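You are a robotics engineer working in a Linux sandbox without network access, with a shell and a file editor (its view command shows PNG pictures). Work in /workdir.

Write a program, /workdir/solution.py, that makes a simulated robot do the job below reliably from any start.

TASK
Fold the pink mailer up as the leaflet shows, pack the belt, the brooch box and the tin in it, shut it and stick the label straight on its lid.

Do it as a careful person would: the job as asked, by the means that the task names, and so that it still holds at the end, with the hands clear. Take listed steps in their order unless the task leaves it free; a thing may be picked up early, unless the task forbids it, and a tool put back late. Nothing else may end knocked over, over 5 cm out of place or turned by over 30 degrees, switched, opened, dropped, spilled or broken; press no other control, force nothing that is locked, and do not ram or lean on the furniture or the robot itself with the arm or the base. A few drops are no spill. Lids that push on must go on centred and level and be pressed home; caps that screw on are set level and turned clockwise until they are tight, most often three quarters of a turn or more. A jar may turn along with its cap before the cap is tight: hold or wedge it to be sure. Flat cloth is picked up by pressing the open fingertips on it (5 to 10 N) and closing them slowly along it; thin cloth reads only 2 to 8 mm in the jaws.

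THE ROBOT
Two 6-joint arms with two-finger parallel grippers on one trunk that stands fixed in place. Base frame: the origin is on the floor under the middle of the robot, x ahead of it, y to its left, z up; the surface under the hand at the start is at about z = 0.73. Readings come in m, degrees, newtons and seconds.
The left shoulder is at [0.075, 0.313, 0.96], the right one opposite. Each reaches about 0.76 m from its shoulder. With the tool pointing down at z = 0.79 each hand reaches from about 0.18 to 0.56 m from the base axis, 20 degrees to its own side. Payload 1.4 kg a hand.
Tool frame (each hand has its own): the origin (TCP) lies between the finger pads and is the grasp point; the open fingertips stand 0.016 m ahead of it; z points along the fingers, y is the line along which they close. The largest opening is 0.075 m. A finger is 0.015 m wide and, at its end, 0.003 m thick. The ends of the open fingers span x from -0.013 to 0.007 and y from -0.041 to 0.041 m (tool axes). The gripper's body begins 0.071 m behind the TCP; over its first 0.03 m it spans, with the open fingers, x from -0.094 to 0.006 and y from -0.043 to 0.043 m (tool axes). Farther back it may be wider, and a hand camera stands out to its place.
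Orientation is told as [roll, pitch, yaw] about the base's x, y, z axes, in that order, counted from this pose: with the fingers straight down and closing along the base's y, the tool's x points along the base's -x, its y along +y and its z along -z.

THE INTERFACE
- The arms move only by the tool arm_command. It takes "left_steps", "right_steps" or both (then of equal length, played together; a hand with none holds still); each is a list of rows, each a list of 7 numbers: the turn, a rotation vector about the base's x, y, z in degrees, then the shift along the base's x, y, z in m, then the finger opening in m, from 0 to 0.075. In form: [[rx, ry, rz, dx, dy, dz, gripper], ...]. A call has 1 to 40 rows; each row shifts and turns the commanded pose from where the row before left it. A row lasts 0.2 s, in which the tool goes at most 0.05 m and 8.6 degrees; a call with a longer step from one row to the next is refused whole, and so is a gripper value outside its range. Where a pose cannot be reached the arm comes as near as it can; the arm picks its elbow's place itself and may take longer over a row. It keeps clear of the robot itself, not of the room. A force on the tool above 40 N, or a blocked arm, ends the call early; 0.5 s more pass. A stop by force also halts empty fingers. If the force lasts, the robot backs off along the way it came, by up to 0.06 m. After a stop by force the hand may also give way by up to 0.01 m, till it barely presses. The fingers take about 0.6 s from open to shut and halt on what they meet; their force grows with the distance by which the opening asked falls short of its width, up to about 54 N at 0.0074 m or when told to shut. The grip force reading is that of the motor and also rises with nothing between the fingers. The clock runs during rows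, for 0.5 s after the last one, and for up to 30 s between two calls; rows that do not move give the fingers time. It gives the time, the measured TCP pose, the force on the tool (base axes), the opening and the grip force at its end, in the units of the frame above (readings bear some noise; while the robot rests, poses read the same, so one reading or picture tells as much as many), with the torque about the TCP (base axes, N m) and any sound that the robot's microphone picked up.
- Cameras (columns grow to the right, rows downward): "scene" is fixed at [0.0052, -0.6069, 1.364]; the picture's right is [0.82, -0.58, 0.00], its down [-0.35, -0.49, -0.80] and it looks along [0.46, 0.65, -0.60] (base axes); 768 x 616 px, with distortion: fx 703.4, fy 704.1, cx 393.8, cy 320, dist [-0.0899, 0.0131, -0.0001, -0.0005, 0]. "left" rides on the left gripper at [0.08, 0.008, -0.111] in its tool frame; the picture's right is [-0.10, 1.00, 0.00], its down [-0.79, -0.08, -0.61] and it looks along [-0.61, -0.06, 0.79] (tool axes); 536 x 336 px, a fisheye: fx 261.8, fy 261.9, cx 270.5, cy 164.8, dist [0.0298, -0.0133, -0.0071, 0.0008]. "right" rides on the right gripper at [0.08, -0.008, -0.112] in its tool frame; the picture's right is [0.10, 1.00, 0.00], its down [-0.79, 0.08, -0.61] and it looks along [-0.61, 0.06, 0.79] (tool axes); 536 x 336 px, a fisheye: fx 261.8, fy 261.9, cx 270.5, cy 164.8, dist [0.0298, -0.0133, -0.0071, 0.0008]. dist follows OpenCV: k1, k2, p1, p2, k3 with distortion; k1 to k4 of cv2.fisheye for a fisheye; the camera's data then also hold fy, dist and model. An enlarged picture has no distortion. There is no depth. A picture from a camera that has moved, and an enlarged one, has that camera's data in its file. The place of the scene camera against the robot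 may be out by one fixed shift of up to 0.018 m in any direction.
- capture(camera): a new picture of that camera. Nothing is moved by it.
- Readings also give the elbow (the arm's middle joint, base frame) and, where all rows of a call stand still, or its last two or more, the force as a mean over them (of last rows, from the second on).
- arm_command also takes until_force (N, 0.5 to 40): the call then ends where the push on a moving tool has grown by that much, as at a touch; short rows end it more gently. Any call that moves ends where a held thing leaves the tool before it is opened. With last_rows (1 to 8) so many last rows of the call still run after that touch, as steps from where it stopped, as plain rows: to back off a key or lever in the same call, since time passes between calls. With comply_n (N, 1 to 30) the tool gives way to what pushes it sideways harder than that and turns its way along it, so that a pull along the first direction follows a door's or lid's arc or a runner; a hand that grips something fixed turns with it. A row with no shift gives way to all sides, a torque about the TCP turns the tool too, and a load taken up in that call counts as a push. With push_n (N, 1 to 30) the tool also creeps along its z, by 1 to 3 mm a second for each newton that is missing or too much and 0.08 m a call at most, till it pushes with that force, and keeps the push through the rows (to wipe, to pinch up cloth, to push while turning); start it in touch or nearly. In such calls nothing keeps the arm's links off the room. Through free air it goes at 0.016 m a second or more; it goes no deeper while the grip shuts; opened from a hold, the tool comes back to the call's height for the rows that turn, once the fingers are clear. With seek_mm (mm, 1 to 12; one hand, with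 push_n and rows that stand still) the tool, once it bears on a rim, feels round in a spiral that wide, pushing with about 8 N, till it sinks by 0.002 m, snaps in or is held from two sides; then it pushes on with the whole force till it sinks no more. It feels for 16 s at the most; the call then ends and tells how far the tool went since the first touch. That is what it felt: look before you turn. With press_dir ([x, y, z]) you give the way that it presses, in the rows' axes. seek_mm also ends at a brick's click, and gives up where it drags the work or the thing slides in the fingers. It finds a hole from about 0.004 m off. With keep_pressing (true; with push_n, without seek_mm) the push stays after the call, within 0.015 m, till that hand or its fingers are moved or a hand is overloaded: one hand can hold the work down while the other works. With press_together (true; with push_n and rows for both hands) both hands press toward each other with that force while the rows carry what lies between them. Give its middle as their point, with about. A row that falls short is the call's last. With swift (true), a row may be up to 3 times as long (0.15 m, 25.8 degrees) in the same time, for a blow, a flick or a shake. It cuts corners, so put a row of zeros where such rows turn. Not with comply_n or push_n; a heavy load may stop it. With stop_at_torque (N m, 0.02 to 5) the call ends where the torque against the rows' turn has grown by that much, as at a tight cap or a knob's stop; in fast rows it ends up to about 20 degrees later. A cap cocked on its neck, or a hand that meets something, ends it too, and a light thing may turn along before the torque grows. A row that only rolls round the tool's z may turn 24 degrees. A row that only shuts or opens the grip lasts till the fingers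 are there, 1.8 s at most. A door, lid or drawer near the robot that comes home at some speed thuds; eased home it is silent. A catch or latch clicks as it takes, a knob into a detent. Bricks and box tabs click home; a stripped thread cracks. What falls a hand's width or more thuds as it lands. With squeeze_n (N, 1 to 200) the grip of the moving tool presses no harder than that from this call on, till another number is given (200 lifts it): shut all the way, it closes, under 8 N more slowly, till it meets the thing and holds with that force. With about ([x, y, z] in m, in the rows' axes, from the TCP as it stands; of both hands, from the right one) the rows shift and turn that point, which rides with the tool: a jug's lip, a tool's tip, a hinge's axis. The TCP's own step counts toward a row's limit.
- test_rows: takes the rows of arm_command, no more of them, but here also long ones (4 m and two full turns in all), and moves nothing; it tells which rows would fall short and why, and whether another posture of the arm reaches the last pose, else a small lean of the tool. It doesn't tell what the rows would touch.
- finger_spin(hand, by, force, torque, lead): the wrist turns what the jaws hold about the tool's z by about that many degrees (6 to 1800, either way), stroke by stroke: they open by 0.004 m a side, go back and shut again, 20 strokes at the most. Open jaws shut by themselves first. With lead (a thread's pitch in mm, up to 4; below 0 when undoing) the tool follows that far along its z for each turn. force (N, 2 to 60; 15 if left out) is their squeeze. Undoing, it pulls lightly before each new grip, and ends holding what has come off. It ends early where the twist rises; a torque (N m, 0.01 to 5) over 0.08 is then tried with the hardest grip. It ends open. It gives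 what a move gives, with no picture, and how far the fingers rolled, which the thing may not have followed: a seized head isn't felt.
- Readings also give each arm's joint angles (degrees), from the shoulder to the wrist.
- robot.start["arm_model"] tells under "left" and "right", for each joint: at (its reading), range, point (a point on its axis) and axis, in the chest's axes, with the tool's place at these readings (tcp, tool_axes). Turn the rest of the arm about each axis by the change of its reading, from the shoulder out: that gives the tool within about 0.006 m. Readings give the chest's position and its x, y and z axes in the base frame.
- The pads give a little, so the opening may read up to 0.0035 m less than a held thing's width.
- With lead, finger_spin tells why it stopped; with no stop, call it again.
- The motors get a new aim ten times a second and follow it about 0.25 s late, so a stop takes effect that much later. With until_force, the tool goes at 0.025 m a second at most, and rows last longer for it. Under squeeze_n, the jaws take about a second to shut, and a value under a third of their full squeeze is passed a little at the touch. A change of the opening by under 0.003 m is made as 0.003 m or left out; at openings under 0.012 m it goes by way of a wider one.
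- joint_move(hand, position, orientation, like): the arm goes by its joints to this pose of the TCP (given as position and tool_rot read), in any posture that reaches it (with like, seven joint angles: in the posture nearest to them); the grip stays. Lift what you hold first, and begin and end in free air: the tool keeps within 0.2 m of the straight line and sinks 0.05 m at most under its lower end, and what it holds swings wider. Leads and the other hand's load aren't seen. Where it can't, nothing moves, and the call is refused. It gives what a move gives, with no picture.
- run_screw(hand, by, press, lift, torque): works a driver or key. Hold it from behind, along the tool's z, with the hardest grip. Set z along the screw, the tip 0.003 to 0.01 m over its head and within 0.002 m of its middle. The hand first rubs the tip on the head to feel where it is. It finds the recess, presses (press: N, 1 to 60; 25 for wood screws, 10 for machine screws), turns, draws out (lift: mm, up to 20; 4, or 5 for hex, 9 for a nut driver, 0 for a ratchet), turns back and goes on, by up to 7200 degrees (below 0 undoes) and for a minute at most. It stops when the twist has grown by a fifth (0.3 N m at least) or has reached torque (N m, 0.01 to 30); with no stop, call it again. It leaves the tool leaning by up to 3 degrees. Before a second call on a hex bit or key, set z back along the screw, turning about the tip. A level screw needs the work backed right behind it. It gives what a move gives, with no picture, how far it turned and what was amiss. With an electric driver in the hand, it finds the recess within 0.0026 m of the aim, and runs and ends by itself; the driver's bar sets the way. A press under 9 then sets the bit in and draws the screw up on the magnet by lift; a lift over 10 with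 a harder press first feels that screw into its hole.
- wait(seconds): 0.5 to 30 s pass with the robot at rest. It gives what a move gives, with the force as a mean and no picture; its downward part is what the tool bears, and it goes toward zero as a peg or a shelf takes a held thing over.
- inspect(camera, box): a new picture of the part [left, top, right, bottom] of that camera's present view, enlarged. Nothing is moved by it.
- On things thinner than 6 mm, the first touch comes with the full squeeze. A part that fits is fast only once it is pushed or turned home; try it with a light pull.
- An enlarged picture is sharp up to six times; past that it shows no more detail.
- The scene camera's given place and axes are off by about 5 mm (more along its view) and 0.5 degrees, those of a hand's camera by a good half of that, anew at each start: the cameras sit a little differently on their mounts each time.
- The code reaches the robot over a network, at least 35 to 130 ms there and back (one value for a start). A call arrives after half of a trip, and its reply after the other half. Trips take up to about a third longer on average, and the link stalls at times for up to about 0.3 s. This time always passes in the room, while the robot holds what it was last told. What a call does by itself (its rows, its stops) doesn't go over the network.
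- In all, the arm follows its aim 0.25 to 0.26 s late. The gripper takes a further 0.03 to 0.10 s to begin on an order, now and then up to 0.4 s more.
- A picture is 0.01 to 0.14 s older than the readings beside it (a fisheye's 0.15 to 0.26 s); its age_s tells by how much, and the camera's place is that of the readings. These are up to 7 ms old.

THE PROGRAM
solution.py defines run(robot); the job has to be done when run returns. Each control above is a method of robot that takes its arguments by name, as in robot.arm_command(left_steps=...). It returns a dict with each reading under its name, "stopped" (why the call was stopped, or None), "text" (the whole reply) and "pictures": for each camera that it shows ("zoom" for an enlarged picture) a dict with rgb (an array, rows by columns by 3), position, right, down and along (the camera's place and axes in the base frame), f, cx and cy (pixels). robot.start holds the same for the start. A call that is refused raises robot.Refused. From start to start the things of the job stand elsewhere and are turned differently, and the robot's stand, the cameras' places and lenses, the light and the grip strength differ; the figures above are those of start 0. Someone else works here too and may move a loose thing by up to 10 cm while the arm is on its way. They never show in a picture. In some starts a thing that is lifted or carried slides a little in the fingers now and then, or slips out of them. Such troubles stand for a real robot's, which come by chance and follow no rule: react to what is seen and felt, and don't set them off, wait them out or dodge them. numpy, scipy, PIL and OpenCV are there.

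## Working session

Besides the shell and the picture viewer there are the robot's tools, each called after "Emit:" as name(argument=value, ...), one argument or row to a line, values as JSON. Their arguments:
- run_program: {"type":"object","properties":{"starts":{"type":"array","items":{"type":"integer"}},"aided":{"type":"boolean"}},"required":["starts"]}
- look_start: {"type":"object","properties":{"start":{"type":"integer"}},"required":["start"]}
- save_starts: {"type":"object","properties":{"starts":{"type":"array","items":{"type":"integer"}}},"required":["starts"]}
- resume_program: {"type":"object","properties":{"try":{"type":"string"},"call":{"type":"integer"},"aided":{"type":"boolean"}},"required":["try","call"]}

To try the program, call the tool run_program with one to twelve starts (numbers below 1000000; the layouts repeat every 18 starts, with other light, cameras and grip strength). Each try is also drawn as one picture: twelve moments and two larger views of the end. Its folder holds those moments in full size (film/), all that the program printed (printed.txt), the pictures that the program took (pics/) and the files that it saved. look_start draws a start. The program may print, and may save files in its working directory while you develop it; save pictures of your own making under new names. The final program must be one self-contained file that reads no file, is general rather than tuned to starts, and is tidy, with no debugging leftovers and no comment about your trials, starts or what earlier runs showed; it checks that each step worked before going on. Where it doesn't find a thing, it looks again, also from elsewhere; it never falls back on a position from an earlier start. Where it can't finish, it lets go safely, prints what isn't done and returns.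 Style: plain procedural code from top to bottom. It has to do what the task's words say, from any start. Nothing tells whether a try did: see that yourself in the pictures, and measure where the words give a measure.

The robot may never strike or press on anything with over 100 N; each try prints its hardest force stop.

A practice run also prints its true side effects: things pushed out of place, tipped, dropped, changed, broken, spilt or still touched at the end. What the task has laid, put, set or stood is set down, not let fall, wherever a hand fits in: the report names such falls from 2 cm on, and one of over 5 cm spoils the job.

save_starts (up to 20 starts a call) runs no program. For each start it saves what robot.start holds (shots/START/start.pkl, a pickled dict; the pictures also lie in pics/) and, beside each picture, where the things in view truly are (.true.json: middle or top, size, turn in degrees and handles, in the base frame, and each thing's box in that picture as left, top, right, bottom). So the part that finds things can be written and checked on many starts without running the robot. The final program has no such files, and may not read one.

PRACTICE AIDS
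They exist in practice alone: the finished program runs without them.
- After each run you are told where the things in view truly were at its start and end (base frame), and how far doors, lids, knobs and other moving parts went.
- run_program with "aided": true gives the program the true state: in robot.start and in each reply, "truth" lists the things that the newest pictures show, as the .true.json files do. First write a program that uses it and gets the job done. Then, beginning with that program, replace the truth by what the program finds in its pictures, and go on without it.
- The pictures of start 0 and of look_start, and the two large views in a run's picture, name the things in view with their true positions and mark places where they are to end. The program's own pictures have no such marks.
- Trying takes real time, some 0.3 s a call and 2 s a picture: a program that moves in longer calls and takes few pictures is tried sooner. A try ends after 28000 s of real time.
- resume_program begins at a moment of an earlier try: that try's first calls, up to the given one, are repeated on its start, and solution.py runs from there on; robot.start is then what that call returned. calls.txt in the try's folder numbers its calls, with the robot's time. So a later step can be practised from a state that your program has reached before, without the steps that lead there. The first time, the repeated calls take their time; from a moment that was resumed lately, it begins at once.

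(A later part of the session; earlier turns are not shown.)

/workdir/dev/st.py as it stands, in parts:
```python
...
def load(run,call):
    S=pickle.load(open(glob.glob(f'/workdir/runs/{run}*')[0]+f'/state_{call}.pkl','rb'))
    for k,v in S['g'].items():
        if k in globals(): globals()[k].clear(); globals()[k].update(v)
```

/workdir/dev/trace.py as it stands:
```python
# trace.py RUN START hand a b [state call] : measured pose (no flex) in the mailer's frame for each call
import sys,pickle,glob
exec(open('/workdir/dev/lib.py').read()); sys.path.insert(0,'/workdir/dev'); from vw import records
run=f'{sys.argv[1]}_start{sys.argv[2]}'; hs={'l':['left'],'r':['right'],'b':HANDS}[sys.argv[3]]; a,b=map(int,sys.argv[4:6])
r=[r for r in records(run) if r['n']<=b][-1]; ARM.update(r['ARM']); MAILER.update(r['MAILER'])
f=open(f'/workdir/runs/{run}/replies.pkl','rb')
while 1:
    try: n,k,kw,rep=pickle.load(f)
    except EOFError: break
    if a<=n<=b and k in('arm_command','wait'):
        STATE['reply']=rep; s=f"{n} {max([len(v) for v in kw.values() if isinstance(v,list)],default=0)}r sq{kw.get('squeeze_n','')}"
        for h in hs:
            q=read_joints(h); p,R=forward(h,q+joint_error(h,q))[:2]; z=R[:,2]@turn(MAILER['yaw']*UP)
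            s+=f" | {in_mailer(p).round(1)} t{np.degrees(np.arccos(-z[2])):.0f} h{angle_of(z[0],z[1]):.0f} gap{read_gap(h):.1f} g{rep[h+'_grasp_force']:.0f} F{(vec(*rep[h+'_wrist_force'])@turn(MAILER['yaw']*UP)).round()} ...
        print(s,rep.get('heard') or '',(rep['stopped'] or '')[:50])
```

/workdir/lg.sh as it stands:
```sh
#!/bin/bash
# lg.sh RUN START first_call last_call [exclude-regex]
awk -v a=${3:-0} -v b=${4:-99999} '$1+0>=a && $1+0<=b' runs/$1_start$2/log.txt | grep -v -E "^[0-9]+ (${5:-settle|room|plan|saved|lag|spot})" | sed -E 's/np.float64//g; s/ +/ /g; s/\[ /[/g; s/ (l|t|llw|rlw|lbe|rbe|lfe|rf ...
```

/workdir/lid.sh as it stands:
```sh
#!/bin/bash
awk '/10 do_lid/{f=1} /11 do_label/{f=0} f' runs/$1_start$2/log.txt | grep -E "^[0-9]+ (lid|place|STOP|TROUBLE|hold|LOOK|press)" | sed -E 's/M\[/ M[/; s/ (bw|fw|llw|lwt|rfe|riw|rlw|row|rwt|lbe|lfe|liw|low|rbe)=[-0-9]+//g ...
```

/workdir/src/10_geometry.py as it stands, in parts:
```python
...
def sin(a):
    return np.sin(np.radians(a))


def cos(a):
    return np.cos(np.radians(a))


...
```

Emit:
resume_program(
  try="083_start40",
  call=1564,
  aided=true,
)

```text
start 40: the program ran to its end; ended at 2126 s after 242 calls; force stops 0; side effects: none; picture: runs/086_start40/film.png
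truly, at the start (base frame, m): pink mailer middle [0.344, -0.044, 0.731], turned -98.0 degrees; belt middle [0.441, 0.3, 0.744], turned -43.0 degrees; pink mailer inside top [0.348, -0.044, 0.733], turned -98.0 degrees; brooch box middle [0.495, 0.359, 0.744], turned -39.0 degrees; tin middle [0.55, 0.417, 0.744], turned -43.0 degrees; label middle [0.395, -0.343, 0.805], turned -86.0 degrees; pink mailer front wall middle [0.261, -0.033, 0.731], turned to 0.0 degrees (shut 90.0, open 0.0); pink mailer left front ear middle [0.277, 0.075, 0.731], turned to -0.0 degrees (shut 90.0, open 0.0); pink mailer right front ear middle [0.247, -0.14, 0.731], turned to -0.0 degrees (shut 90.0, open 0.0); pink mailer left outer wall middle [0.36, 0.074, 0.731], turned to -0.0 degrees (shut 90.0, open 0.0); pink mailer right outer wall middle [0.328, -0.162, 0.731], turned to -0.0 degrees (shut 90.0, open 0.0); pink mailer back wall middle [0.428, -0.055, 0.731], turned to -0.0 degrees (shut 90.0, open 0.0); pink mailer left wall top middle [0.365, 0.108, 0.731], turned to 0.0 degrees (shut 90.0, open 0.0); pink mailer right wall top middle [0.324, -0.195, 0.731], turned to 0.0 degrees (shut 90.0, open 0.0); pink mailer left inner wall middle [0.369, 0.141, 0.731], turned to 0.0 degrees (shut 90.0, open 0.0); pink mailer left back ear middle [0.441, 0.053, 0.731], turned to 0.0 degrees (shut 90.0, open 0.0)
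truly, at the end (base frame, m): pink mailer middle [0.355, -0.198, 0.731], turned -74.0 degrees; belt middle [0.364, -0.139, 0.741], turned -47.0 degrees; pink mailer inside top [0.359, -0.196, 0.733], turned -74.0 degrees; brooch box middle [0.393, -0.234, 0.741], turned -71.0 degrees; tin middle [0.328, -0.189, 0.741], turned -47.0 degrees; label middle [0.395, -0.343, 0.805], turned -86.0 degrees; pink mailer tuck flap middle [0.356, -0.197, 0.893], turned to 77.1 degrees (shut 90.0, open 0.0); pink mailer right wall top middle [0.379, -0.279, 0.793], turned to 87.9 degrees (shut 90.0, open 0.0); pink mailer right front ear middle [0.35, -0.288, 0.761], turned to 89.5 degrees (shut 90.0, open 0.0); pink mailer right outer wall middle [0.38, -0.283, 0.762], turned to 89.6 degrees (shut 90.0, open 0.0); pink mailer right inner wall middle [0.378, -0.276, 0.763], turned to 91.4 degrees (shut 90.0, open 0.0); pink mailer front wall middle [0.304, -0.213, 0.762], turned to 90.2 degrees (shut 90.0, open 0.0); pink mailer lid middle [0.394, -0.186, 0.843], turned to 13.5 degrees (shut 90.0, open 0.0); label feeder middle [0.44, -0.34, 0.767], turned -86.0 degrees; pink mailer left lid wing middle [0.353, -0.12, 0.838], turned to 93.7 degrees (shut 90.0, open 0.0); pink mailer back wall middle [0.407, -0.183, 0.762], turned to 90.5 degrees (shut 90.0, open 0.0)
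truly, parts that move: pink mailer front wall turns from 90 (shut) to 0 (open) degrees: 0 at the start, 0 to 90.3 on the way, 90.2 at the end; pink mailer left front ear turns from 90 (shut) to 0 (open) degrees: -0 at the start, -0 to 89.5 on the way, 89.5 at the end; pink mailer right front ear turns from 90 (shut) to 0 (open) degrees: -0 at the start, -0 to 89.5 on the way, 89.5 at the end; pink mailer left outer wall turns from 90 (shut) to 0 (open) degrees: -0 at the start, -0 to 90.4 on the way, 89.6 at the end; pink mailer right outer wall turns from 90 (shut) to 0 (open) degrees: -0 at the start, -0 to 89.6 on the way, 89.6 at the end; pink mailer back wall turns from 90 (shut) to 0 (open) degrees: -0 at the start, -0 to 91.3 on the way, 90.5 at the end; pink mailer left wall top turns from 90 (shut) to 0 (open) degrees: 0 at the start, 0 to 81.6 on the way, 81.2 at the end; pink mailer right wall top turns from 90 (shut) to 0 (open) degrees: 0 at the start, 0 to 88 on the way, 87.9 at the end
Trouble: test
Trouble: the left hand did not get hold of the card
Trouble: the left hand did not get hold of the card
Trouble: the left hand did not get hold of the card
FAILED do_lid Failed('it did not work in several tries')
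```

```bash
cd /workdir; ./lid.sh 086 40 | tail -n +13 | cut -c1-150 | head -40; W=190 ./lg.sh 083 46 0 99999 'settle|lag' | awk '/5 do_left_side/{f=1} f' | head -70
```

```text
1650 LOOK 6 c=0.87 moved -5.2,-71.1,-13.4 l:16 t:77 | err 0.3,2.3,3.1 !lwt:90/82 !liw:90/98 | M[307 -5 731] -93 t0
1650 place 244.9 [334. -15. 730.6] -74.0 0
1674 TROUBLE the left hand did not get hold of the card
1703 LOOK 6 c=0.78 moved 74.5,15.0,1.1 l:15 t:79 | err 21.9,0.2,3.2 | M[325 -58 731] -92 t0 l=14 t=77
1703 place 204.9 [390. -75. 730.6] -82.0 0
1727 TROUBLE the left hand did not get hold of the card
1756 LOOK 6 c=0.96 moved 58.4,10.8,7.5 l:15 t:76 | err 4.7,-2.4,-0.3 | M[ 338 -133 731] -81 t0 l=14 t=77
1756 place 304.3 [ 342. -150. 730.6] -74.0 0
1780 TROUBLE the left hand did not get hold of the card
1806 LOOK 5 c=0.95 moved 62.2,9.1,7.4 l:16 t:76 | err 0.1,-0.3,0.1 | M[ 355 -198 731] -74 t0 l=14 t=77
748 ===== 5 do_left_side t=885 real=750
748 place 16.2 [367.1 44.6 730.4] -90.0 0
762 pinched 1.9 r aim [84. 42.7 34.6] is [83.1 43. 35.6] M[365 37 731] -91 t0 bw=72 fw=82 lbe=87 rbe=90 rfe=91
778 LOOK 3 c=0.92 moved -1.7,2.5,-1.3 lfe:91 lbe:87 | err 0.4,-2.1,0.4 | M[368 36 732] -93 t0 bw=85 fw=82 lbe=87 rbe=89 rfe=91
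778 room left 3.8
785 rocked r aim [92. 35. 31.1] is [92.3 36.8 31.7] M[370 35 751] -93 t12 bw=85 rbe=88 rfe=91 row=12
795 STOP stopped in row 12 (left hand): the held thing left the tool; the comma
797 STOP stopped in row 1 (left hand): the held thing left the tool; the comman
800 rolled 26.8 l aim [-65. 32. 22.7] is [-60. 41.9 33. ] M[365 27 732] -88 t0 bw=88 lbe=89 lfe=89 liw=66 low=89 lwt=88 rbe=94 rfe=91
810 squeezed 3 8.9 l aim [-84.5 32. 17. ] is [-79.1 31.9 17.7] M[362 29 731] -91 t0 bw=91 lbe=90 lfe=90 liw=110 low=90 lwt=70 rbe=92 rfe=90
812 lock 3 9.5 l aim [-84.5 32. 17. ] is [-79.2 32. 17.7] M[362 30 731] -91 t0 lbe=90 lfe=90 liw=110 low=90 lwt=70 rbe=92 rfe=90
814 lock 12 9.5 l aim [-84.5 32. 11. ] is [-77.4 33.7 17.8] M[362 30 731] -91 t0 lbe=90 lfe=90 liw=110 low=90 lwt=71 rbe=92 rfe=90
816 lock 20 9.5 l aim [-84.5 32. 11. ] is [-77.5 32.7 16.4] M[362 30 731] -91 t0 lbe=90 lfe=90 liw=109 low=90 lwt=71 rbe=92 rfe=90
822 room right 0.0
838 pinched 2.4 r aim [38. -58.8 35.6] is [37.7 -61.4 35.6] M[361 30 732] -92 t0 bw=91 fw=83 lbe=90 lfe=90 liw=110 low=90 lwt=70 rbe=87 rfe=90
845 changed r aim [38. -51.6 35.9] is [34.7 -52.5 36.9] M[364 33 732] -91 t0 bw=91 fw=91 lbe=90 lfe=90 liw=110 low=90 lwt=70 rbe=87 rfe=90
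847 lock 3 9.3 l aim [-84.5 32. 17. ] is [-82.6 34. 17.8] M[364 33 732] -91 t0 bw=91 fw=91 lbe=90 lfe=90 liw=111 low=90 lwt=69 rbe=87 rfe=90
849 lock 12 9.3 l aim [-84.5 32. 11. ] is [-80.1 34.5 17.7] M[364 33 732] -91 t0 bw=91 fw=91 lbe=90 lfe=90 liw=110 low=90 lwt=70 rbe=87 rfe=90
851 lock 20 9.3 l aim [-84.5 32. 11. ] is [-80.6 33.6 16.9] M[364 33 731] -91 t0 bw=91 fw=91 lbe=90 lfe=90 liw=110 low=90 lwt=70 rbe=87 rfe=90
854 pressed l aim [-83. 32. 11.] is [-77.7 33.8 16.8] M[364 33 731] -91 t0 bw=91 fw=91 lbe=90 lfe=90 liw=108 low=90 lwt=70 rbe=87 rfe=90
860 squeezed 0 8.5 l aim [-84.5 32. 17. ] is [-83.1 34. 17.9] M[364 34 732] -91 t0 bw=91 fw=91 lbe=90 lfe=90 liw=110 low=90 lwt=70 rbe=87 rfe=90
862 lock 0 9.3 l aim [-84.5 32. 17. ] is [-83.2 34. 17.8] M[364 34 732] -91 t0 bw=91 fw=91 lbe=90 lfe=90 liw=111 low=90 lwt=69 rbe=87 rfe=90
864 lock 12 9.3 l aim [-84.5 32. 11. ] is [-79.8 35.1 18.3] M[364 33 731] -91 t0 bw=91 fw=91 lbe=90 lfe=90 liw=111 low=90 lwt=69 rbe=87 rfe=90
866 lock 20 9.3 l aim [-84.5 32. 11. ] is [-79.6 34.7 17.8] M[364 33 731] -91 t0 bw=91 fw=91 lbe=90 lfe=90 liw=111 low=90 lwt=69 rbe=87 rfe=90
892 pinched 2.1 r aim [84. 37.1 32.2] is [87.3 37.2 31.5] M[364 34 732] -92 t0 bw=89 lbe=90 lfe=90 liw=111 low=90 lwt=69 rbe=90 rfe=90
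899 changed r aim [84. 33. 29.5] is [84.5 36.7 33.3] M[365 34 732] -92 t0 lbe=90 lfe=90 liw=112 low=90 lwt=68 rbe=91 rfe=90
901 lock 0 9.2 l aim [-84.5 32. 17. ] is [-83.4 34.8 18.3] M[365 34 732] -92 t0 lbe=90 lfe=90 liw=112 low=90 lwt=68 rbe=91 rfe=90
903 lock 12 9.2 l aim [-84.5 32. 11. ] is [-80.4 36.1 18.1] M[364 34 731] -92 t0 lbe=90 lfe=90 liw=111 low=90 lwt=69 rbe=90 rfe=90
905 lock 20 9.2 l aim [-84.5 32. 11. ] is [-81.3 35.1 17.1] M[364 34 731] -92 t0 lbe=90 lfe=90 liw=110 low=90 lwt=70 rbe=90 rfe=90
908 pressed l aim [-83. 32. 11.] is [-79.1 33.5 16.4] M[364 34 731] -92 t0 lbe=90 lfe=89 liw=101 low=89 lwt=73 rbe=90 rfe=90
914 squeezed 0 8.5 l aim [-84.5 32. 17. ] is [-83.3 34. 18.2] M[364 34 732] -92 t0 lbe=90 lfe=90 liw=110 low=90 lwt=70 rbe=90 rfe=90
916 lock 0 9.2 l aim [-84.5 32. 17. ] is [-83.1 33.9 18.2] M[364 34 732] -92 t0 lbe=90 lfe=90 liw=110 low=90 lwt=70 rbe=90 rfe=90
918 lock 12 9.3 l aim [-84.5 32. 11. ] is [-81. 35.7 17.9] M[364 34 731] -92 t0 lbe=90 lfe=90 liw=110 low=90 lwt=70 rbe=90 rfe=90
920 lock 20 9.3 l aim [-84.5 32. 11. ] is [-80.1 35. 17.7] M[364 34 731] -92 t0 lbe=90 lfe=90 liw=110 low=90 lwt=70 rbe=90 rfe=90
926 room right 0.0
944 pinched 2.4 r aim [38. -58.8 35.6] is [36.9 -60.8 35.7] M[365 34 732] -92 t1 bw=91 fw=83 lbe=90 lfe=90 liw=110 low=90 lwt=70 rbe=87 rfe=90
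951 changed r aim [38. -51.6 35.9] is [35.1 -50.6 37.3] M[365 38 732] -91 t0 bw=91 fw=91 lbe=90 lfe=90 liw=111 low=90 lwt=69 rbe=87 rfe=90
953 lock 0 9.2 l aim [-84.5 32. 17. ] is [-87.3 33.6 17.9] M[365 38 731] -91 t0 bw=91 fw=91 lbe=90 lfe=90 liw=111 low=90 lwt=69 rbe=87 rfe=90
955 lock 12 9.2 l aim [-84.5 32. 11. ] is [-84.1 35.1 18. ] M[365 38 731] -91 t0 bw=91 fw=91 lbe=90 lfe=90 liw=110 low=90 lwt=70 rbe=87 rfe=90
957 lock 20 9.2 l aim [-84.5 32. 11. ] is [-84.2 34.7 17.9] M[366 38 731] -91 t0 bw=91 fw=91 lbe=90 lfe=90 liw=110 low=90 lwt=70 rbe=87 rfe=90
960 pressed l aim [-83. 32. 11.] is [-82.5 33.3 16.8] M[366 38 731] -91 t0 bw=91 fw=91 lbe=90 lfe=90 liw=106 low=90 lwt=70 rbe=87 rfe=90
966 squeezed 0 8.4 l aim [-84.5 32. 17. ] is [-87.1 32.8 18.3] M[366 37 732] -91 t0 bw=91 fw=91 lbe=90 lfe=90 liw=110 low=90 lwt=70 rbe=87 rfe=90
968 lock 0 9.2 l aim [-84.5 32. 17. ] is [-87. 33. 18.2] M[366 37 732] -91 t0 bw=91 fw=91 lbe=90 lfe=90 liw=111 low=90 lwt=69 rbe=87 rfe=90
970 lock 12 9.3 l aim [-84.5 32. 11. ] is [-83.9 33.9 18. ] M[366 37 731] -91 t0 bw=91 fw=91 lbe=90 lfe=90 liw=110 low=90 lwt=70 rbe=87 rfe=90
972 lock 20 9.3 l aim [-84.5 32. 11. ] is [-83.5 33.6 17.9] M[366 37 731] -91 t0 bw=91 fw=91 lbe=90 lfe=90 liw=110 low=90 lwt=70 rbe=87 rfe=90
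996 pinched 2.1 r aim [84. 37.1 32.2] is [84.6 36.4 32.4] M[366 37 732] -92 t0 lbe=90 lfe=90 liw=112 low=90 lwt=69 rbe=91 rfe=90
1003 changed r aim [84. 33. 29.5] is [82.7 35.8 36.6] M[367 36 733] -93 t1 lbe=90 lfe=90 liw=112 low=90 lwt=68 rbe=90 rfe=90
1005 lock 0 9.2 l aim [-84.5 32. 17. ] is [-85.4 35. 20.1] M[367 36 733] -93 t1 lbe=90 lfe=90 liw=112 low=90 lwt=68 rbe=90 rfe=90
1007 lock 12 9.2 l aim [-84.5 32. 11. ] is [-82.6 34.3 17.6] M[365 36 731] -92 t0 lbe=90 lfe=90 liw=111 low=90 lwt=69 rbe=90 rfe=90
1009 lock 20 9.2 l aim [-84.5 32. 11. ] is [-82. 34.2 17.8] M[365 36 731] -93 t0 lbe=90 lfe=90 liw=111 low=90 lwt=69 rbe=90 rfe=90
1012 pressed l aim [-83. 32. 11.] is [-79.8 33.6 17.4] M[364 36 731] -93 t0 lbe=90 lfe=90 liw=106 low=90 lwt=70 rbe=90 rfe=90
1014 TROUBLE the left side's tabs did not click
1055 LOOK 6 c=0.86 moved -1.2,-1.7,0.9 bw:78 lbe:32 low:51 liw:57 | err -0.0,-0.8,0.3 !liw:57/66 !lwt:57/48 !lbe:32/87 | M[365 37 731] -92 t0 lbe=87 lfe=86 liw=66 low=51 lwt=48
1055 saved
1055 place 17.7 [366. 45. 730.4] -90.0 0
1055 room right 0.0
1073 pinched 2.4 r aim [38. -54. 36.] is [38. -54.3 35.3] M[365 37 732] -92 t0 bw=78 fw=90 lfe=88 liw=66 l=-2 rbe=87 rfe=90
1091 LOOK 3 c=0.86 moved -0.5,-1.1,-0.0 bw:75 | err 0.0,-1.9,-0.3 !liw:57/66 | M[363 35 731] -91 t0 bw=78 fw=90 lfe=88 liw=66 l=-2 rbe=87 rfe=90
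1091 plan left 3916.4
1123 TROUBLE a flap does not give way to the left hand
1156 LOOK 6 c=0.86 moved -0.1,1.5,-0.3 bw:74 lbe:81 low:51 liw:56 | err -0.1,-0.4,0.4 !liw:56/64 !lwt:56/48 | M[363 35 731] -92 t0 lbe=85 lfe=92 liw=64 low=52 lwt=48
1156 saved
1156 place 15.9 [366.4 45.6 730.4] -90.3 0
1178 pinched 1.9 r aim [84. 41.8 34.3] is [83.4 41.6 34.3] M[363 37 732] -92 t0 bw=74 fw=82 lbe=85 l=-2 rbe=90 rfe=90
1194 LOOK 3 c=0.78 moved -1.9,1.9,-0.7 lfe:93 lbe:87 | err 0.0,0.6,0.7 !fw:90/82 | M[364 37 732] -93 t0 bw=86 fw=82 lbe=85 l=-2 rbe=89 rfe=90
1194 room left 0.0
1201 rocked r aim [92.6 34.7 31. ] is [93.1 36. 32.6] M[366 35 752] -93 t12 bw=86 fw=82 lwt=48 l=-2 rbe=88 rfe=90 row=11 rwt=1
1212 rolled 28.3 l aim [-65. 32. 22.7] is [-63.7 33.9 25.3] M[370 39 732] -95 t0 lbe=86 lfe=91 liw=78 low=5 lwt=57 rbe=87 rfe=90 rwt=1
1222 squeezed 3 1.9 l aim [-84.5 32. 17. ] is [-84.6 30.3 13.9] M[367 39 732] -94 t0 lbe=91 lfe=92 liw=83 low=4 lwt=60 rbe=89 rfe=90 rwt=1
1224 lock 3 2.9 l aim [-84.5 32. 17. ] is [-84.7 30.3 13.9] M[367 39 732] -94 t0 lbe=90 lfe=92 liw=82 low=4 lwt=60 rbe=89 rfe=90 rwt=1
```

```bash
cd /workdir; for s in 40 41 42 43 44 45 47 48 50 56 57; do echo "== $s"; awk '/5 do_left_side/{f=1} /6 do_right_side/{f=0} f' runs/083_start$s/log.txt | grep -E "^[0-9]+ (squeezed|lock|pressed|changed)" | sed -E 's/M\[[^]]*\] [-0-9]+//; s/ (rfe|rbe|l|rwt|row|low)=[-0-9]+//g; s/ +/ /g; s/ l aim \[[^]]*\]//' | cut -c1-110 | head -12; done; sed -n '/^def press_side/,/^def hold_left_side/p' src/75_fold.py
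```

```text
== 40
832 squeezed 3 8.4 is [-79.8 36.8 17.3] t0 bw=89 lbe=90 lfe=90 liw=110 lwt=70
834 lock 3 9.2 is [-80.5 37.1 17.3] t0 lbe=90 lfe=90 liw=110 lwt=70
836 lock 12 9.2 is [-77.9 37.3 17.3] t0 lbe=90 lfe=90 liw=110 lwt=70
838 lock 20 9.2 is [-78.6 36.7 16.8] t0 lbe=90 lfe=90 liw=108 lwt=72
873 changed r aim [ 38. -51.6 35.9] is [ 38.6 -48.5 34.4] t0 bw=89 fw=91 lbe=90 lfe=90 liw=108 llw=1 lwt=72
875 lock 3 9.2 is [-82.9 36.2 17.3] t0 bw=89 fw=91 lbe=90 lfe=90 liw=108 llw=1 lwt=72
877 lock 12 9.2 is [-80.7 36.7 17.2] t0 bw=89 fw=91 lbe=90 lfe=90 liw=107 llw=1 lwt=73
879 lock 20 9.2 is [-82. 36.4 16.7] t0 bw=89 fw=91 lbe=90 lfe=90 liw=105 llw=1 lwt=75
882 pressed click, click is [-77.9 35.9 16. ] t0 bw=88 fw=91 lbe=90 lfe=90 liw=98 llw=1 lwt=81
== 41
828 squeezed 3 8.4 is [-80.5 31.6 16.9] t0 lbe=90 lfe=90 liw=109 lwt=71
830 lock 3 9.2 is [-80.7 31.5 16.8] t0 lbe=90 lfe=90 liw=109 lwt=71
832 lock 12 9.2 click, click is [-77.6 31.6 15.8] t0 lbe=90 lfe=90 liw=99 lwt=81
835 pressed click, click is [-75.7 28.3 13.3] t0 lbe=90 lfe=90 liw=93 lwt=87
== 42
830 squeezed 3 8.6 is [-78.5 33.3 16.6] t0 lbe=90 lfe=90 liw=102 lwt=78
832 lock 3 9.4 is [-78.5 33.3 16.6] t0 lbe=90 lfe=90 liw=102 lwt=78
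834 lock 12 9.4 click, click is [-77.9 34.5 16.6] t0 lbe=90 lfe=90 liw=92 lwt=89
837 pressed click, click is [-76.7 32.4 16. ] t0 lbe=90 lfe=90 liw=90 lwt=90
== 43
832 squeezed 3 8.5 is [-80.6 32.6 16.4] t0 lbe=90 lfe=90 liw=104 lwt=76
834 lock 3 9.2 is [-80.8 32.7 16.3] t0 lbe=90 lfe=90 liw=104 lwt=76
836 lock 12 9.2 is [-79.1 32.9 16.3] t0 lbe=90 lfe=90 liw=101 lwt=80
838 lock 20 9.2 click, click is [-80.4 32.6 15.5] t0 lbe=90 lfe=90 liw=99 lwt=81
841 pressed click, click is [-76.7 32. 14.3] t0 lbe=90 lfe=89 liw=92 lwt=87
== 44
821 squeezed 6 8.8 is [-80.1 29.6 15.6] t0 lbe=90 lfe=90 liw=109 lwt=71
823 lock 6 9.5 is [-79.9 29.5 15.6] t0 lbe=90 lfe=90 liw=109 lwt=72
825 lock 12 9.9 click, click is [-79.8 30.8 16. ] t0 lbe=90 lfe=90 liw=99 lwt=81
828 pressed click, click is [-79.8 26.7 14.3] t0 lbe=90 lfe=90 liw=93 lwt=88
== 45
800 squeezed 3 8.5 is [-80.5 34.3 16.9] t0 lbe=90 lfe=90 liw=105 lwt=76
802 lock 3 9.2 is [-80.5 34.4 16.9] t0 lbe=90 lfe=90 liw=104 lwt=76
804 lock 12 9.5 click, click is [-78.8 35.2 16.3] t0 lbe=90 lfe=90 liw=99 lwt=81
807 pressed click, click is [-76.9 32.5 13. ] t0 lbe=90 lfe=90 liw=92 lwt=88
== 47
820 squeezed 3 8.6 is [-80.1 34.3 17.8] t0 lbe=90 lfe=90 liw=110 lwt=70 rlw=1
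822 lock 3 9.3 is [-80.1 34.3 17.8] t0 lbe=90 lfe=90 liw=110 lwt=70 rlw=1
824 lock 12 9.3 click, click is [-78.9 35. 16.5] t0 lbe=90 lfe=90 liw=100 lwt=80 rlw=1
827 pressed click, click is [-76.4 33.4 14.6] t0 lbe=90 lfe=90 liw=94 lwt=85 rlw=1
== 48
828 squeezed 3 8.8 is [-81.7 31.8 17.7] t0 lbe=90 lfe=90 liw=109 lwt=71
830 lock 3 9.5 is [-82. 32.1 17.7] t0 lbe=90 lfe=90 liw=109 lwt=71
832 lock 12 9.5 is [-79.2 32. 16.3] t0 lbe=90 lfe=90 liw=108 lwt=72
834 lock 20 9.5 is [-78.9 31.6 15.7] t0 lbe=90 lfe=90 liw=105 lwt=75
859 changed r aim [ 38. -51.6 35.9] is [ 38.2 -51.6 35.1] t0 bw=91 fw=91 lbe=90 lfe=90 liw=104 lwt=76
861 lock 3 9.2 is [-84.5 32.5 17.6] t0 bw=91 fw=91 lbe=90 lfe=90 liw=104 lwt=76
863 lock 12 9.2 is [-81.2 32. 15.6] t0 bw=91 fw=91 lbe=90 lfe=90 liw=104 lwt=77
865 lock 20 9.2 is [-81.2 31.6 15.8] t0 bw=91 fw=91 lbe=90 lfe=90 liw=103 lwt=77
868 pressed click, click is [-77.3 31.6 14.8] t0 bw=91 fw=91 lbe=90 lfe=90 liw=98 lwt=81
== 50
862 squeezed 3 8.6 is [-79.6 33.1 18. ] t0 lbe=90 lfe=90 liw=109 lwt=72
864 lock 3 9.2 is [-80. 33.4 17.9] t0 lbe=90 lfe=90 liw=108 lwt=72
866 lock 12 9.2 click, click is [-78. 33.6 17.4] t0 lbe=90 lfe=90 liw=100 lwt=81
869 pressed click, click is [-74.5 30.7 15.2] t0 lbe=90 lfe=90 liw=93 lwt=87
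== 56
901 squeezed 3 8.8 is [-81. 38.5 18.4] t0 bw=88 lbe=90 lfe=90 liw=109 lwt=72
903 lock 3 9.6 is [-81. 38.5 18.3] t0 lbe=90 lfe=90 liw=108 lwt=72
905 lock 12 9.6 click, click is [-80.2 39.5 18.1] t0 lbe=90 lfe=90 liw=96 lwt=84
908 pressed click, click is [-77.4 38.4 16.7] t0 lbe=89 lfe=90 liw=90 lwt=89
== 57
826 squeezed 9 8.6 is [-78.5 35.5 18. ] t0 bw=90 lbe=90 lfe=90 liw=110 lwt=70 rlw=-10
828 lock 9 9.2 is [-78.4 35.7 18.2] t0 lbe=90 lfe=90 liw=110 lwt=70 rlw=-10
830 lock 12 9.4 is [-77.2 35.1 16.5] t0 lbe=90 lfe=90 liw=104 lwt=76 rlw=-10
832 lock 20 9.4 is [-76.6 34.9 15.7] t0 lbe=90 lfe=90 liw=101 lwt=80 rlw=-10
853 changed r aim [ 38. -51.6 35.9] is [ 38.2 -49.4 36.9] t0 bw=90 fw=91 lbe=90 lfe=90 liw=100 lwt=80
856 pressed click, click is [-75.7 33.7 14.7] t0 bw=90 fw=91 lbe=90 lfe=90 liw=97 lwt=84
def press_side(hand, weight):
    """Press on the wall's top, while the fingers squeeze so lightly that the inner wall can slide."""
    for force in (weight, 12, 20):
        if not has_clicked():
            move({hand: astride(hand, 11 if force > 9 else 17, force, shut=0)}, speed=3, push=3, rest=3, squeeze_n=4)
            show(hand, f"lock {force} {read_gap(hand):.1f} {STATE['heard']}")  #dev


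def change_walls(weight, to_front):
    """The ear of a wall that leans props up the side's top. The left hand clamps the ears while the right one rights that wall."""
    move({"left": astride("left", 17, weight, shut=0)}, speed=3, rest=3, squeeze_n=200)
    release("right")
    MAILER["folds"]["front wall" if to_front else "back wall"] = 82.0
    pinch("right", roomiest("right", (path[:2] for path in front_pinches("right", MAILER["place"], MAILER["yaw"], 82)), [])
          if to_front else back_ear_path(82, 34))
    move({"left": ARM["left"]["aim"]}, rest=3, squeeze_n=12)
    if to_front:
        set_front_upright("right", 94)
        bear("right", 10)
    else:
        lean_back_wall(90.0)
    closeup(); show("right", "changed")  #dev


def lock_side(hand):
    """Squeeze the double wall shut, low down, and press on its top till the tabs click into their slots."""
    for attempt in range(4):
        for weight in (0, 3, 6, 9):
            move({hand: astride(hand, 16, weight, 79, 28)}, speed=4)
            if in_mailer(true_pose(hand)[0])[2] < 18.5:
                break
        move({hand: astride(hand, 17, weight, shut=0)}, speed=3, rest=4, squeeze_n=200)
        show(hand, f"squeezed {weight} {read_gap(hand):.1f} {STATE['heard']}")  #dev
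        if read_gap(hand) < 11:
            press_side(hand, weight)
            if hand == "left" and not has_clicked():
                change_walls(weight, attempt % 2 == 0)
                press_side(hand, weight)
        move({hand: [astride(hand, 16, 0, 83, 18), astride(hand, 11, 20, 83, 18)]}, speed=3, rest=2, squeeze_n=200)
        closeup(); show(hand, f"pressed {STATE['heard']}")  #dev
        move({hand: astride(hand, 16, 0, 83, 18)}, speed=3, rest=0)
        if has_clicked():
            STATE["locked"] = STATE["locked"] + [*ears(hand), hand + " inner wall"]
            MAILER["folds"].update(dict.fromkeys(side_panels(hand) + ears(hand) + ["front wall", "back wall"], 90.0))
            return
    raise Failed(f"the {hand} side's tabs did not click")


def fold_left_side():
    if not ears_are_in("left"):
        return fold_ears("left")
    if make_room(roll_works("left"), 400):
        return
    pinch("right", back_ear_path(fold("back wall"), 34))
    # The side flap only passes the lid's wing if the back wall leans out a little.
    lean_back_wall(85.0)
    look(*ears("left"))
    roll_side("left")
    lean_back_wall(90.0)
    lock_side("left")


def hold_left_side():
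```

```bash
cd /workdir; for s in 40 41 42 43 44 45 47 48 50 56 57; do echo "== $s $(grep -E '^[0-9]+ rolled' runs/083_start$s/log.txt | grep -oE '(liw|lwt|riw|rwt)=[0-9]+' | tr '\n' ' ')"; awk '/6 do_right_side/{f=1} /7 do_packing/{f=0} f' runs/083_start$s/log.txt | grep -E "^[0-9]+ (squeezed|lock|pressed|changed)" | sed -E 's/M\[[^]]*\] [-0-9]+//; s/ (rfe|rbe|l|lwt|liw|lbe|lfe|row|low|bw|fw|llw|rlw)=[-0-9]+//g; s/ +/ /g; s/ r aim \[[^]]*\]//' | cut -c1-110 | head -12 | grep -v "lock [0369] "; done; sed -n '/^def astride/,/^def press_side/p' src/75_fold.py; python3 dev/trace.py 083 46 l 802 868 | cut -c1-90;  python3 dev/trace.py 083 41 l 824 836 | cut -c1-90
```

```text
== 40 liw=86 lwt=69 rwt=1 liw=98 lwt=82 riw=55 rwt=98 
977 squeezed 6 8.4 is [79.9 33.9 18.7] t0 riw=108 rwt=72
981 lock 12 9.2 click, click is [79.2 34.9 17.7] t0 riw=99 rwt=81
984 pressed click, click is [76.8 32.8 15.1] t0 riw=91 rwt=88
== 41 liw=61 lwt=90 rwt=1 liw=92 lwt=88 riw=57 rwt=98 
924 squeezed 3 8.4 is [80.6 33.7 20. ] t0 riw=109 rwt=71
928 lock 12 9.2 click, click is [79. 34.8 19.1] t0 riw=98 rwt=82
931 pressed click, click is [76. 31.7 16.8] t0 riw=92 rwt=88
== 42 liw=60 lwt=95 rwt=1 liw=90 lwt=90 riw=55 rwt=98 
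928 squeezed 3 8.6 is [81.3 34. 18.2] t0 riw=106 rwt=75
932 lock 12 9.4 click, click is [79.6 34.7 18.1] t0 riw=98 rwt=83
935 pressed click, click is [77.3 32.7 16.3] t0 riw=93 rwt=87
== 43 liw=73 lwt=79 liw=92 lwt=88 riw=56 rwt=98 
936 squeezed 6 8.5 is [80.9 30.8 19. ] t0 riw=108 rwt=73
940 lock 12 9.2 click, click is [80. 30.9 18.1] t0 riw=99 rwt=81
943 pressed click, click is [77. 30.7 17.1] t0 riw=91 rwt=89
== 44 liw=61 lwt=88 liw=93 lwt=87 riw=56 rwt=98 
923 squeezed 6 8.5 is [78.7 35.9 19.2] t0 riw=111 rwt=69
927 lock 12 9.2 click, click is [76.8 36.1 17.8] t0 riw=96 rwt=85
930 pressed click, click is [74.6 35.4 17.4] t0 riw=92 rwt=88
== 45 liw=69 lwt=85 rwt=1 liw=91 lwt=89 riw=58 rwt=98 
900 squeezed 3 8.5 is [81.2 33.5 19.6] t0 riw=104 rwt=77
904 lock 12 9.2 click, click is [79.4 34.6 19.6] t0 riw=100 rwt=81
907 pressed click, click is [76.1 33.6 18.3] t0 riw=92 rwt=88
== 47 liw=66 lwt=89 rwt=1 liw=94 lwt=86 riw=57 rwt=98 
917 squeezed 3 8.3 is [77.3 31.8 18.9] t0 riw=108 rwt=73
921 lock 12 9.3 click, click is [75. 32.1 17.4] t0 riw=98 rwt=82
924 pressed click, click is [73.6 30.2 15.2] t0 riw=92 rwt=88
== 48 liw=74 lwt=79 liw=98 lwt=82 riw=57 rwt=98 
962 squeezed 3 8.5 is [81. 34.5 19.1] t0 riw=112 rwt=68
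966 lock 12 8.5 is [79.7 35.8 19.4] t0 riw=111 rwt=69
968 lock 20 8.5 is [80.1 35. 18.9] t0 riw=111 rwt=69
971 pressed is [76.7 34.9 18.1] t0 riw=108 rwt=70
983 squeezed 9 8.5 is [80.7 32.4 19. ] t0 riw=107 rwt=73
987 lock 12 9.5 click, click is [79.9 32.8 16.6] t0 riw=93 rwt=87
990 pressed click, click is [77.2 32.3 15.9] t0 riw=90 rwt=90
== 50 liw=60 lwt=90 liw=92 lwt=88 riw=56 rwt=98 
962 squeezed 3 8.6 is [80.9 33.6 18.6] t0 riw=106 rwt=74
966 lock 12 9.2 click, click is [78.5 34.4 17.3] t0 riw=99 rwt=81
969 pressed click, click is [74.7 32.4 15.5] t0 riw=92 rwt=88
== 56 liw=67 lwt=90 liw=91 lwt=90 riw=53 rwt=99 
999 squeezed 3 8.6 is [81.2 35.1 18.4] t0 riw=105 rwt=75
1003 lock 12 9.4 click, click is [79.1 35.7 18.3] t0 riw=100 rwt=81
1006 pressed click, click is [77.1 35.5 17.2] t0 riw=93 rwt=88
== 57 liw=81 lwt=74 rwt=1 liw=96 lwt=84 riw=52 rwt=98 
951 squeezed 6 8.6 is [78.3 34.7 18.7] t0 riw=109 rwt=71
955 lock 12 9.4 click, click is [76.6 35.2 18.1] t0 riw=99 rwt=82
958 pressed click, click is [75.7 35. 17.3] t0 riw=93 rwt=88
def astride(hand, z, force=0.0, x=84.5, gap=10.0, **more):
    """The fingers on both faces of a side wall, and the palm's edge over its top. An open hand leans away from the other."""
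    R = turn(along_mailer(0, SIDE[hand] * (gap - 10) / 6, 0)) @ slanted(48, 90)
    return dict(pose(on_mailer(SIDE[hand] * x, 32, z), R, gap, -force * UP), **more)


def roll_path(hand, forward_tilt, inward_tilt):
    """The outer finger lifts the side flap; the inner one rolls its end over and down."""
    s = SIDE[hand]
    crease = vec(88 * s, 0, CARD / 2)

    def ray(angle):
        return vec(s * cos(angle), 0, sin(angle))

    def way(point, push, angle, force, gap=0.0):
        R = (turn(np.interp(angle, (20, 135, 195, 240), (inward_tilt, 23, 20, 3)) * along_mailer(0, s, 0))
             @ slanted(np.interp(angle, (90, 220), (forward_tilt, 48)), 90))
        point = point - push * (CARD / 2 + np.abs(along_mailer(*push) @ R) @ (4.5, 1.5, 0))
        return pose(on_mailer(*point), R, gap, force * along_mailer(*push), s)

    def lift(angle, r, force=0.8):
        return way(crease + r * ray(angle), ray(angle + 90), angle, force)

    def roll(bend):
        point = crease + 61.5 * UP + 7 * ray(90 + bend / 2) + 38 * ray(90 + bend) + np.interp(bend, (0, 120), (0, 28)) * Y_AXIS
        return way(point, ray(180 + bend), 90 + bend, 1.5, 94 + np.interp(bend, (90, 140), (12, 0)) - s * point[0])

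    return [shifted(lift(14, 158, 0), 15 * UP), lift(14, 148, 0), lift(14, 116, 0),
            *(lift(a, np.interp(a, (20, 90), (116, 100))) for a in (22, 32, 43, 54, 66, 78, 90)),
            *(way(vec(s * x, y, z), ray(180), angle, force) for x, y, z, angle, force in
              ((80, 5, 95, 105, 2), (70, 9, 92, 120, 2.5), (58, 12, 89, 135, 2), (47, 15, 87, 150, 1.5))),
            *(roll(bend) for bend in range(75, 136, 15)), astride(hand, 22, 0, 79, 28)]


def roll_paths(hand):
    return (roll_path(hand, a, b) for a in (35, 25, 45, 15) for b in (30, 20, 40))


def roll_side(hand):
    """The holding hand tips the mailer so that a finger gets under the side flap, which is then rolled over the ears."""
    holder = other(hand)
    path = roomiest(hand, roll_paths(hand), [folded({"lid": 0}, side_panels(hand))])
    grip = ARM[holder]["aim"]
    enter(hand, path)
    tip_up(hand, 13, path[1:3])
    move({holder: [slack(grip), grip], hand: path[3]}, spin=2)
    move({hand: path[4:16]}, speed=7, rest=0)
    STATE["heard"] = ""
    ARM[hand]["way_out"] = [astride(hand, z, 0, 80, 30) for z in (10, 20, 45, 80)]
    move({hand: path[16:]}, speed=5, squeeze_n=6)
    MAILER["folds"].update(zip(side_panels(hand), (90.0, 70.0, 100.0)))
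    closeup(); show(hand, f"rolled {read_gap(hand):.1f}", SIDE[hand])  #dev


def has_clicked():
    return "click" in STATE["heard"]


def press_side(hand, weight):
802 6r sq | [-74.7  44.3  30.3] t50 h85 gap26.8 g1 F[ 1. -0.  4.]  
804 4r sq | [-74.7  43.9  29.9] t50 h85 gap26.8 g2 F[ 0. -1.  3.]  
806 3r sq | [-74.5  43.7  24.7] t50 h85 gap26.8 g1 F[0. 0. 3.]  
808 2r sq | [-75.   34.4  15.2] t48 h84 gap26.8 g1 F[0. 1. 4.]  
810 6r sq200 | [-80.7  35.   16.6] t48 h88 gap8.9 g59 F[1. 1. 1.]  
812 4r sq4 | [-80.8  35.1  16.6] t48 h88 gap9.5 g7 F[0. 2. 4.]  
814 6r sq4 | [-80.7  33.5  13.5] t47 h88 gap9.5 g7 F[-2. -4. 25.]  
816 6r sq4 | [-81.2  31.7  11.4] t47 h88 gap9.5 g7 F[-2. -3. 26.]  
818 8r sq200 | [-82.3  36.4  16.5] t48 h88 gap8.9 g59 F[ 1. -0.  4.]  
820 4r sq | [-82.3  36.4  16.5] t48 h88 gap8.9 g59 F[ 1. -1.  4.]  
822 10r sq200 | [-82.2  36.4  16.6] t48 h88 gap8.9 g59 F[ 1. -0.  2.]  
824 25r sq | [-82.   36.4  16.7] t48 h88 gap8.7 g59 F[ 2. -0.  2.]  
826 1r sq | [-81.9  36.4  16.7] t48 h88 gap8.7 g59 F[1. 1. 2.]  
828 1r sq | [-81.9  36.4  16.7] t48 h88 gap8.7 g59 F[1. 0. 3.]  
830 1r sq | [-81.9  36.3  16.7] t48 h88 gap8.7 g59 F[1. 1. 3.]  
832 1r sq | [-81.9  36.3  16.7] t48 h88 gap8.7 g58 F[1. 0. 2.]  
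834 6r sq | [-81.9  36.3  16.7] t48 h88 gap8.7 g59 F[1. 1. 2.]  
836 1r sq | [-81.9  36.3  16.7] t48 h88 gap8.7 g59 F[0. 1. 2.]  
838 5r sq200 | [-82.4  36.6  16.9] t48 h88 gap8.5 g60 F[2. 1. 2.]  
840 4r sq12 | [-82.1  36.7  16.9] t48 h88 gap9.2 g15 F[1. 0. 2.]  
842 4r sq | [-83.8  37.1  16.7] t48 h88 gap9.0 g14 F[2. 2. 2.]  
844 4r sq | [-84.2  37.2  16.7] t48 h88 gap9.2 g14 F[2. 2. 1.]  
847 4r sq4 | [-84.   37.2  16.7] t48 h88 gap9.3 g7 F[2. 2. 2.]  
849 6r sq4 | [-83.4  34.3  13.4] t47 h88 gap9.3 g8 F[ 1. -0. 21.]  
851 6r sq4 | [-84.3  32.6  11.9] t47 h88 gap9.3 g8 F[ 0. -1. 23.]  
853 12r sq200 | [-81.4  32.9  11.7] t47 h86 gap19.2 g0 F[-0. -2. 24.]  
856 5r sq | [-82.5  38.1  17.7] t48 h87 gap19.3 g0 F[-1.  0. -2.]  
858 2r sq | [-79.7  38.4  17.5] t48 h86 gap28.3 g0 F[1. 0. 1.]  
860 6r sq200 | [-84.   38.3  17.9] t48 h89 gap8.5 g60 F[0. 2. 1.]  
862 4r sq4 | [-84.1  38.3  17.8] t48 h89 gap9.3 g7 F[-0.  1.  0.]  
864 7r sq4 | [-83.1  34.9  13.9] t47 h88 gap9.3 g7 F[-1. -1. 22.]  
866 6r sq4 | [-83.3  33.7  12.8] t47 h88 gap9.3 g7 F[-2. -1. 24.]  
868 8r sq200 | [-83.9  38.4  17.7] t48 h89 gap8.5 g59 F[-2. -0.  2.]  
824 3r sq | [-75.4  37.3  25.9] t50 h87 gap28.0 g1 F[-1. -1.  3.]  
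826 2r sq | [-76.   31.5  14.9] t48 h86 gap27.7 g1 F[1. 2. 1.]  
828 6r sq200 | [-83.1  30.1  15.8] t47 h89 gap8.4 g48 F[ 0. -0.  2.]  
830 4r sq4 | [-83.3  29.9  15.7] t47 h89 gap9.2 g6 F[-0.  0.  2.]  
832 6r sq4 | [-82.3  26.9  11.3] t47 h89 gap9.2 g6 F[-0. -0. 16.] click, click 
834 10r sq200 | [-81.   22.9   8.1] t46 h87 gap18.2 g0 F[ 0.  2. 19.]  
```

```bash
cd /workdir; cat > dev/tab.py <<'E'
import sys,pickle,re,numpy as np
c=lambda a:np.cos(np.radians(a)); s_=lambda a:np.sin(np.radians(a))
run=sys.argv[1]
for s in sys.argv[3:]:
    side=sys.argv[2]
    L={int(l.split()[0]):' '.join(l.split()[1:3]) for l in open(f'/workdir/runs/{run}_start{s}/log.txt') if re.match(r'\d+ (squeezed|lock|pressed)',l) and f' {side[0]} aim' in l}
    f=open(f'/workdir/runs/{run}_start{s}/replies.pkl','rb'); out=[]
    while 1:
        try: n,k,kw,rep=pickle.load(f)
        except EOFError: break
        if n in L and rep.get('truth'):
            T={t['name']:t['now'] for t in rep['truth'] if 'now' in t}
            try: o,t,i=(T[f'pink mailer {side} {p}'] for p in('outer wall','wall top','inner wall'))
            except KeyError: continue
            out.append(f"{L[n][:1]}{L[n].split()[1][:2] if L[n][0]!='p' else ''}:{o:.1f}/{t:.1f}/{88+61.5*c(o)+7*c(o+t)+61*c(o+t+i):.2f}")
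    print(s,*out[:11])
E
python3 dev/tab.py 083 left 40 41 42 43 44 45 46 47 48 50 56 57; python3 dev/tab.py 083 right 41 44 48
```

```text
40 s3:89.9/69.8/81.54 l3:90.0/69.7/81.54 l12:90.0/70.2/81.52 l20:89.9/71.6/81.47 l3:89.9/71.9/81.46 l12:89.9/73.4/81.51 l20:89.8/75.0/81.46 p:89.6/81.0/80.35
41 s3:89.9/71.0/81.60 l3:89.9/71.2/81.48 l12:89.8/81.3/81.51 p:90.3/87.3/81.43
42 s3:89.7/77.9/81.59 l3:89.7/77.9/81.49 l12:89.6/88.7/81.43 p:89.8/89.7/80.36
43 s3:89.8/76.0/81.54 l3:89.8/75.9/81.43 l12:89.7/79.5/81.45 l20:89.7/81.4/81.51 p:89.5/87.2/80.27
44 s6:89.9/71.3/81.59 l6:89.9/71.5/81.47 l12:89.7/81.0/81.41 p:90.4/87.5/81.11
45 s3:89.8/75.5/81.55 l3:89.8/75.9/81.54 l12:89.8/81.3/81.51 p:89.8/88.0/81.01
46 s3:89.9/70.2/81.53 l3:89.9/70.1/81.53 l12:89.9/70.6/81.51 l20:89.9/71.0/81.39 l3:90.0/69.4/81.45 l12:90.0/69.7/81.43 l20:89.9/70.0/81.43 p:89.7/70.2/79.09 s0:90.0/69.8/81.54 l0:90.0/69.1/81.46 l12:90.0/69.1/81.46
47 s3:90.0/70.4/81.51 l3:90.0/70.5/81.51 l12:89.8/80.2/81.53 p:89.5/84.9/80.29
48 s3:89.9/71.3/81.59 l3:89.9/71.2/81.48 l12:89.9/72.2/81.45 l20:89.8/75.1/81.46 l3:89.8/75.9/81.43 l12:89.8/76.7/81.41 l20:89.8/77.4/81.50 p:89.6/80.8/80.25
50 s3:89.9/71.5/81.58 l3:89.9/71.9/81.46 l12:89.8/80.9/81.52 p:90.0/86.9/81.33
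56 s3:89.9/71.5/81.58 l3:89.9/72.4/81.44 l12:89.7/83.9/81.47 p:89.5/88.8/80.26
57 s9:89.9/69.7/81.55 l9:90.0/69.7/81.43 l12:89.8/75.7/81.44 l20:89.7/79.6/81.44 p:89.9/83.6/81.26
41 s3:90.0/70.9/81.60 l3:89.9/71.9/81.46 l12:89.9/82.5/81.49 p:89.6/88.5/81.22
44 s6:90.0/69.2/81.56 l6:89.9/73.0/81.52 l12:89.9/84.8/81.56 p:89.6/87.9/80.69
48 s3:90.1/68.4/81.59 l3:90.1/68.4/81.49 l12:90.0/68.6/81.48 l20:90.0/68.7/81.48 p:89.8/70.2/79.51 s9:89.9/73.0/81.52 l9:89.9/74.4/81.47 l12:90.0/87.3/81.54 p:89.7/89.6/80.26
```

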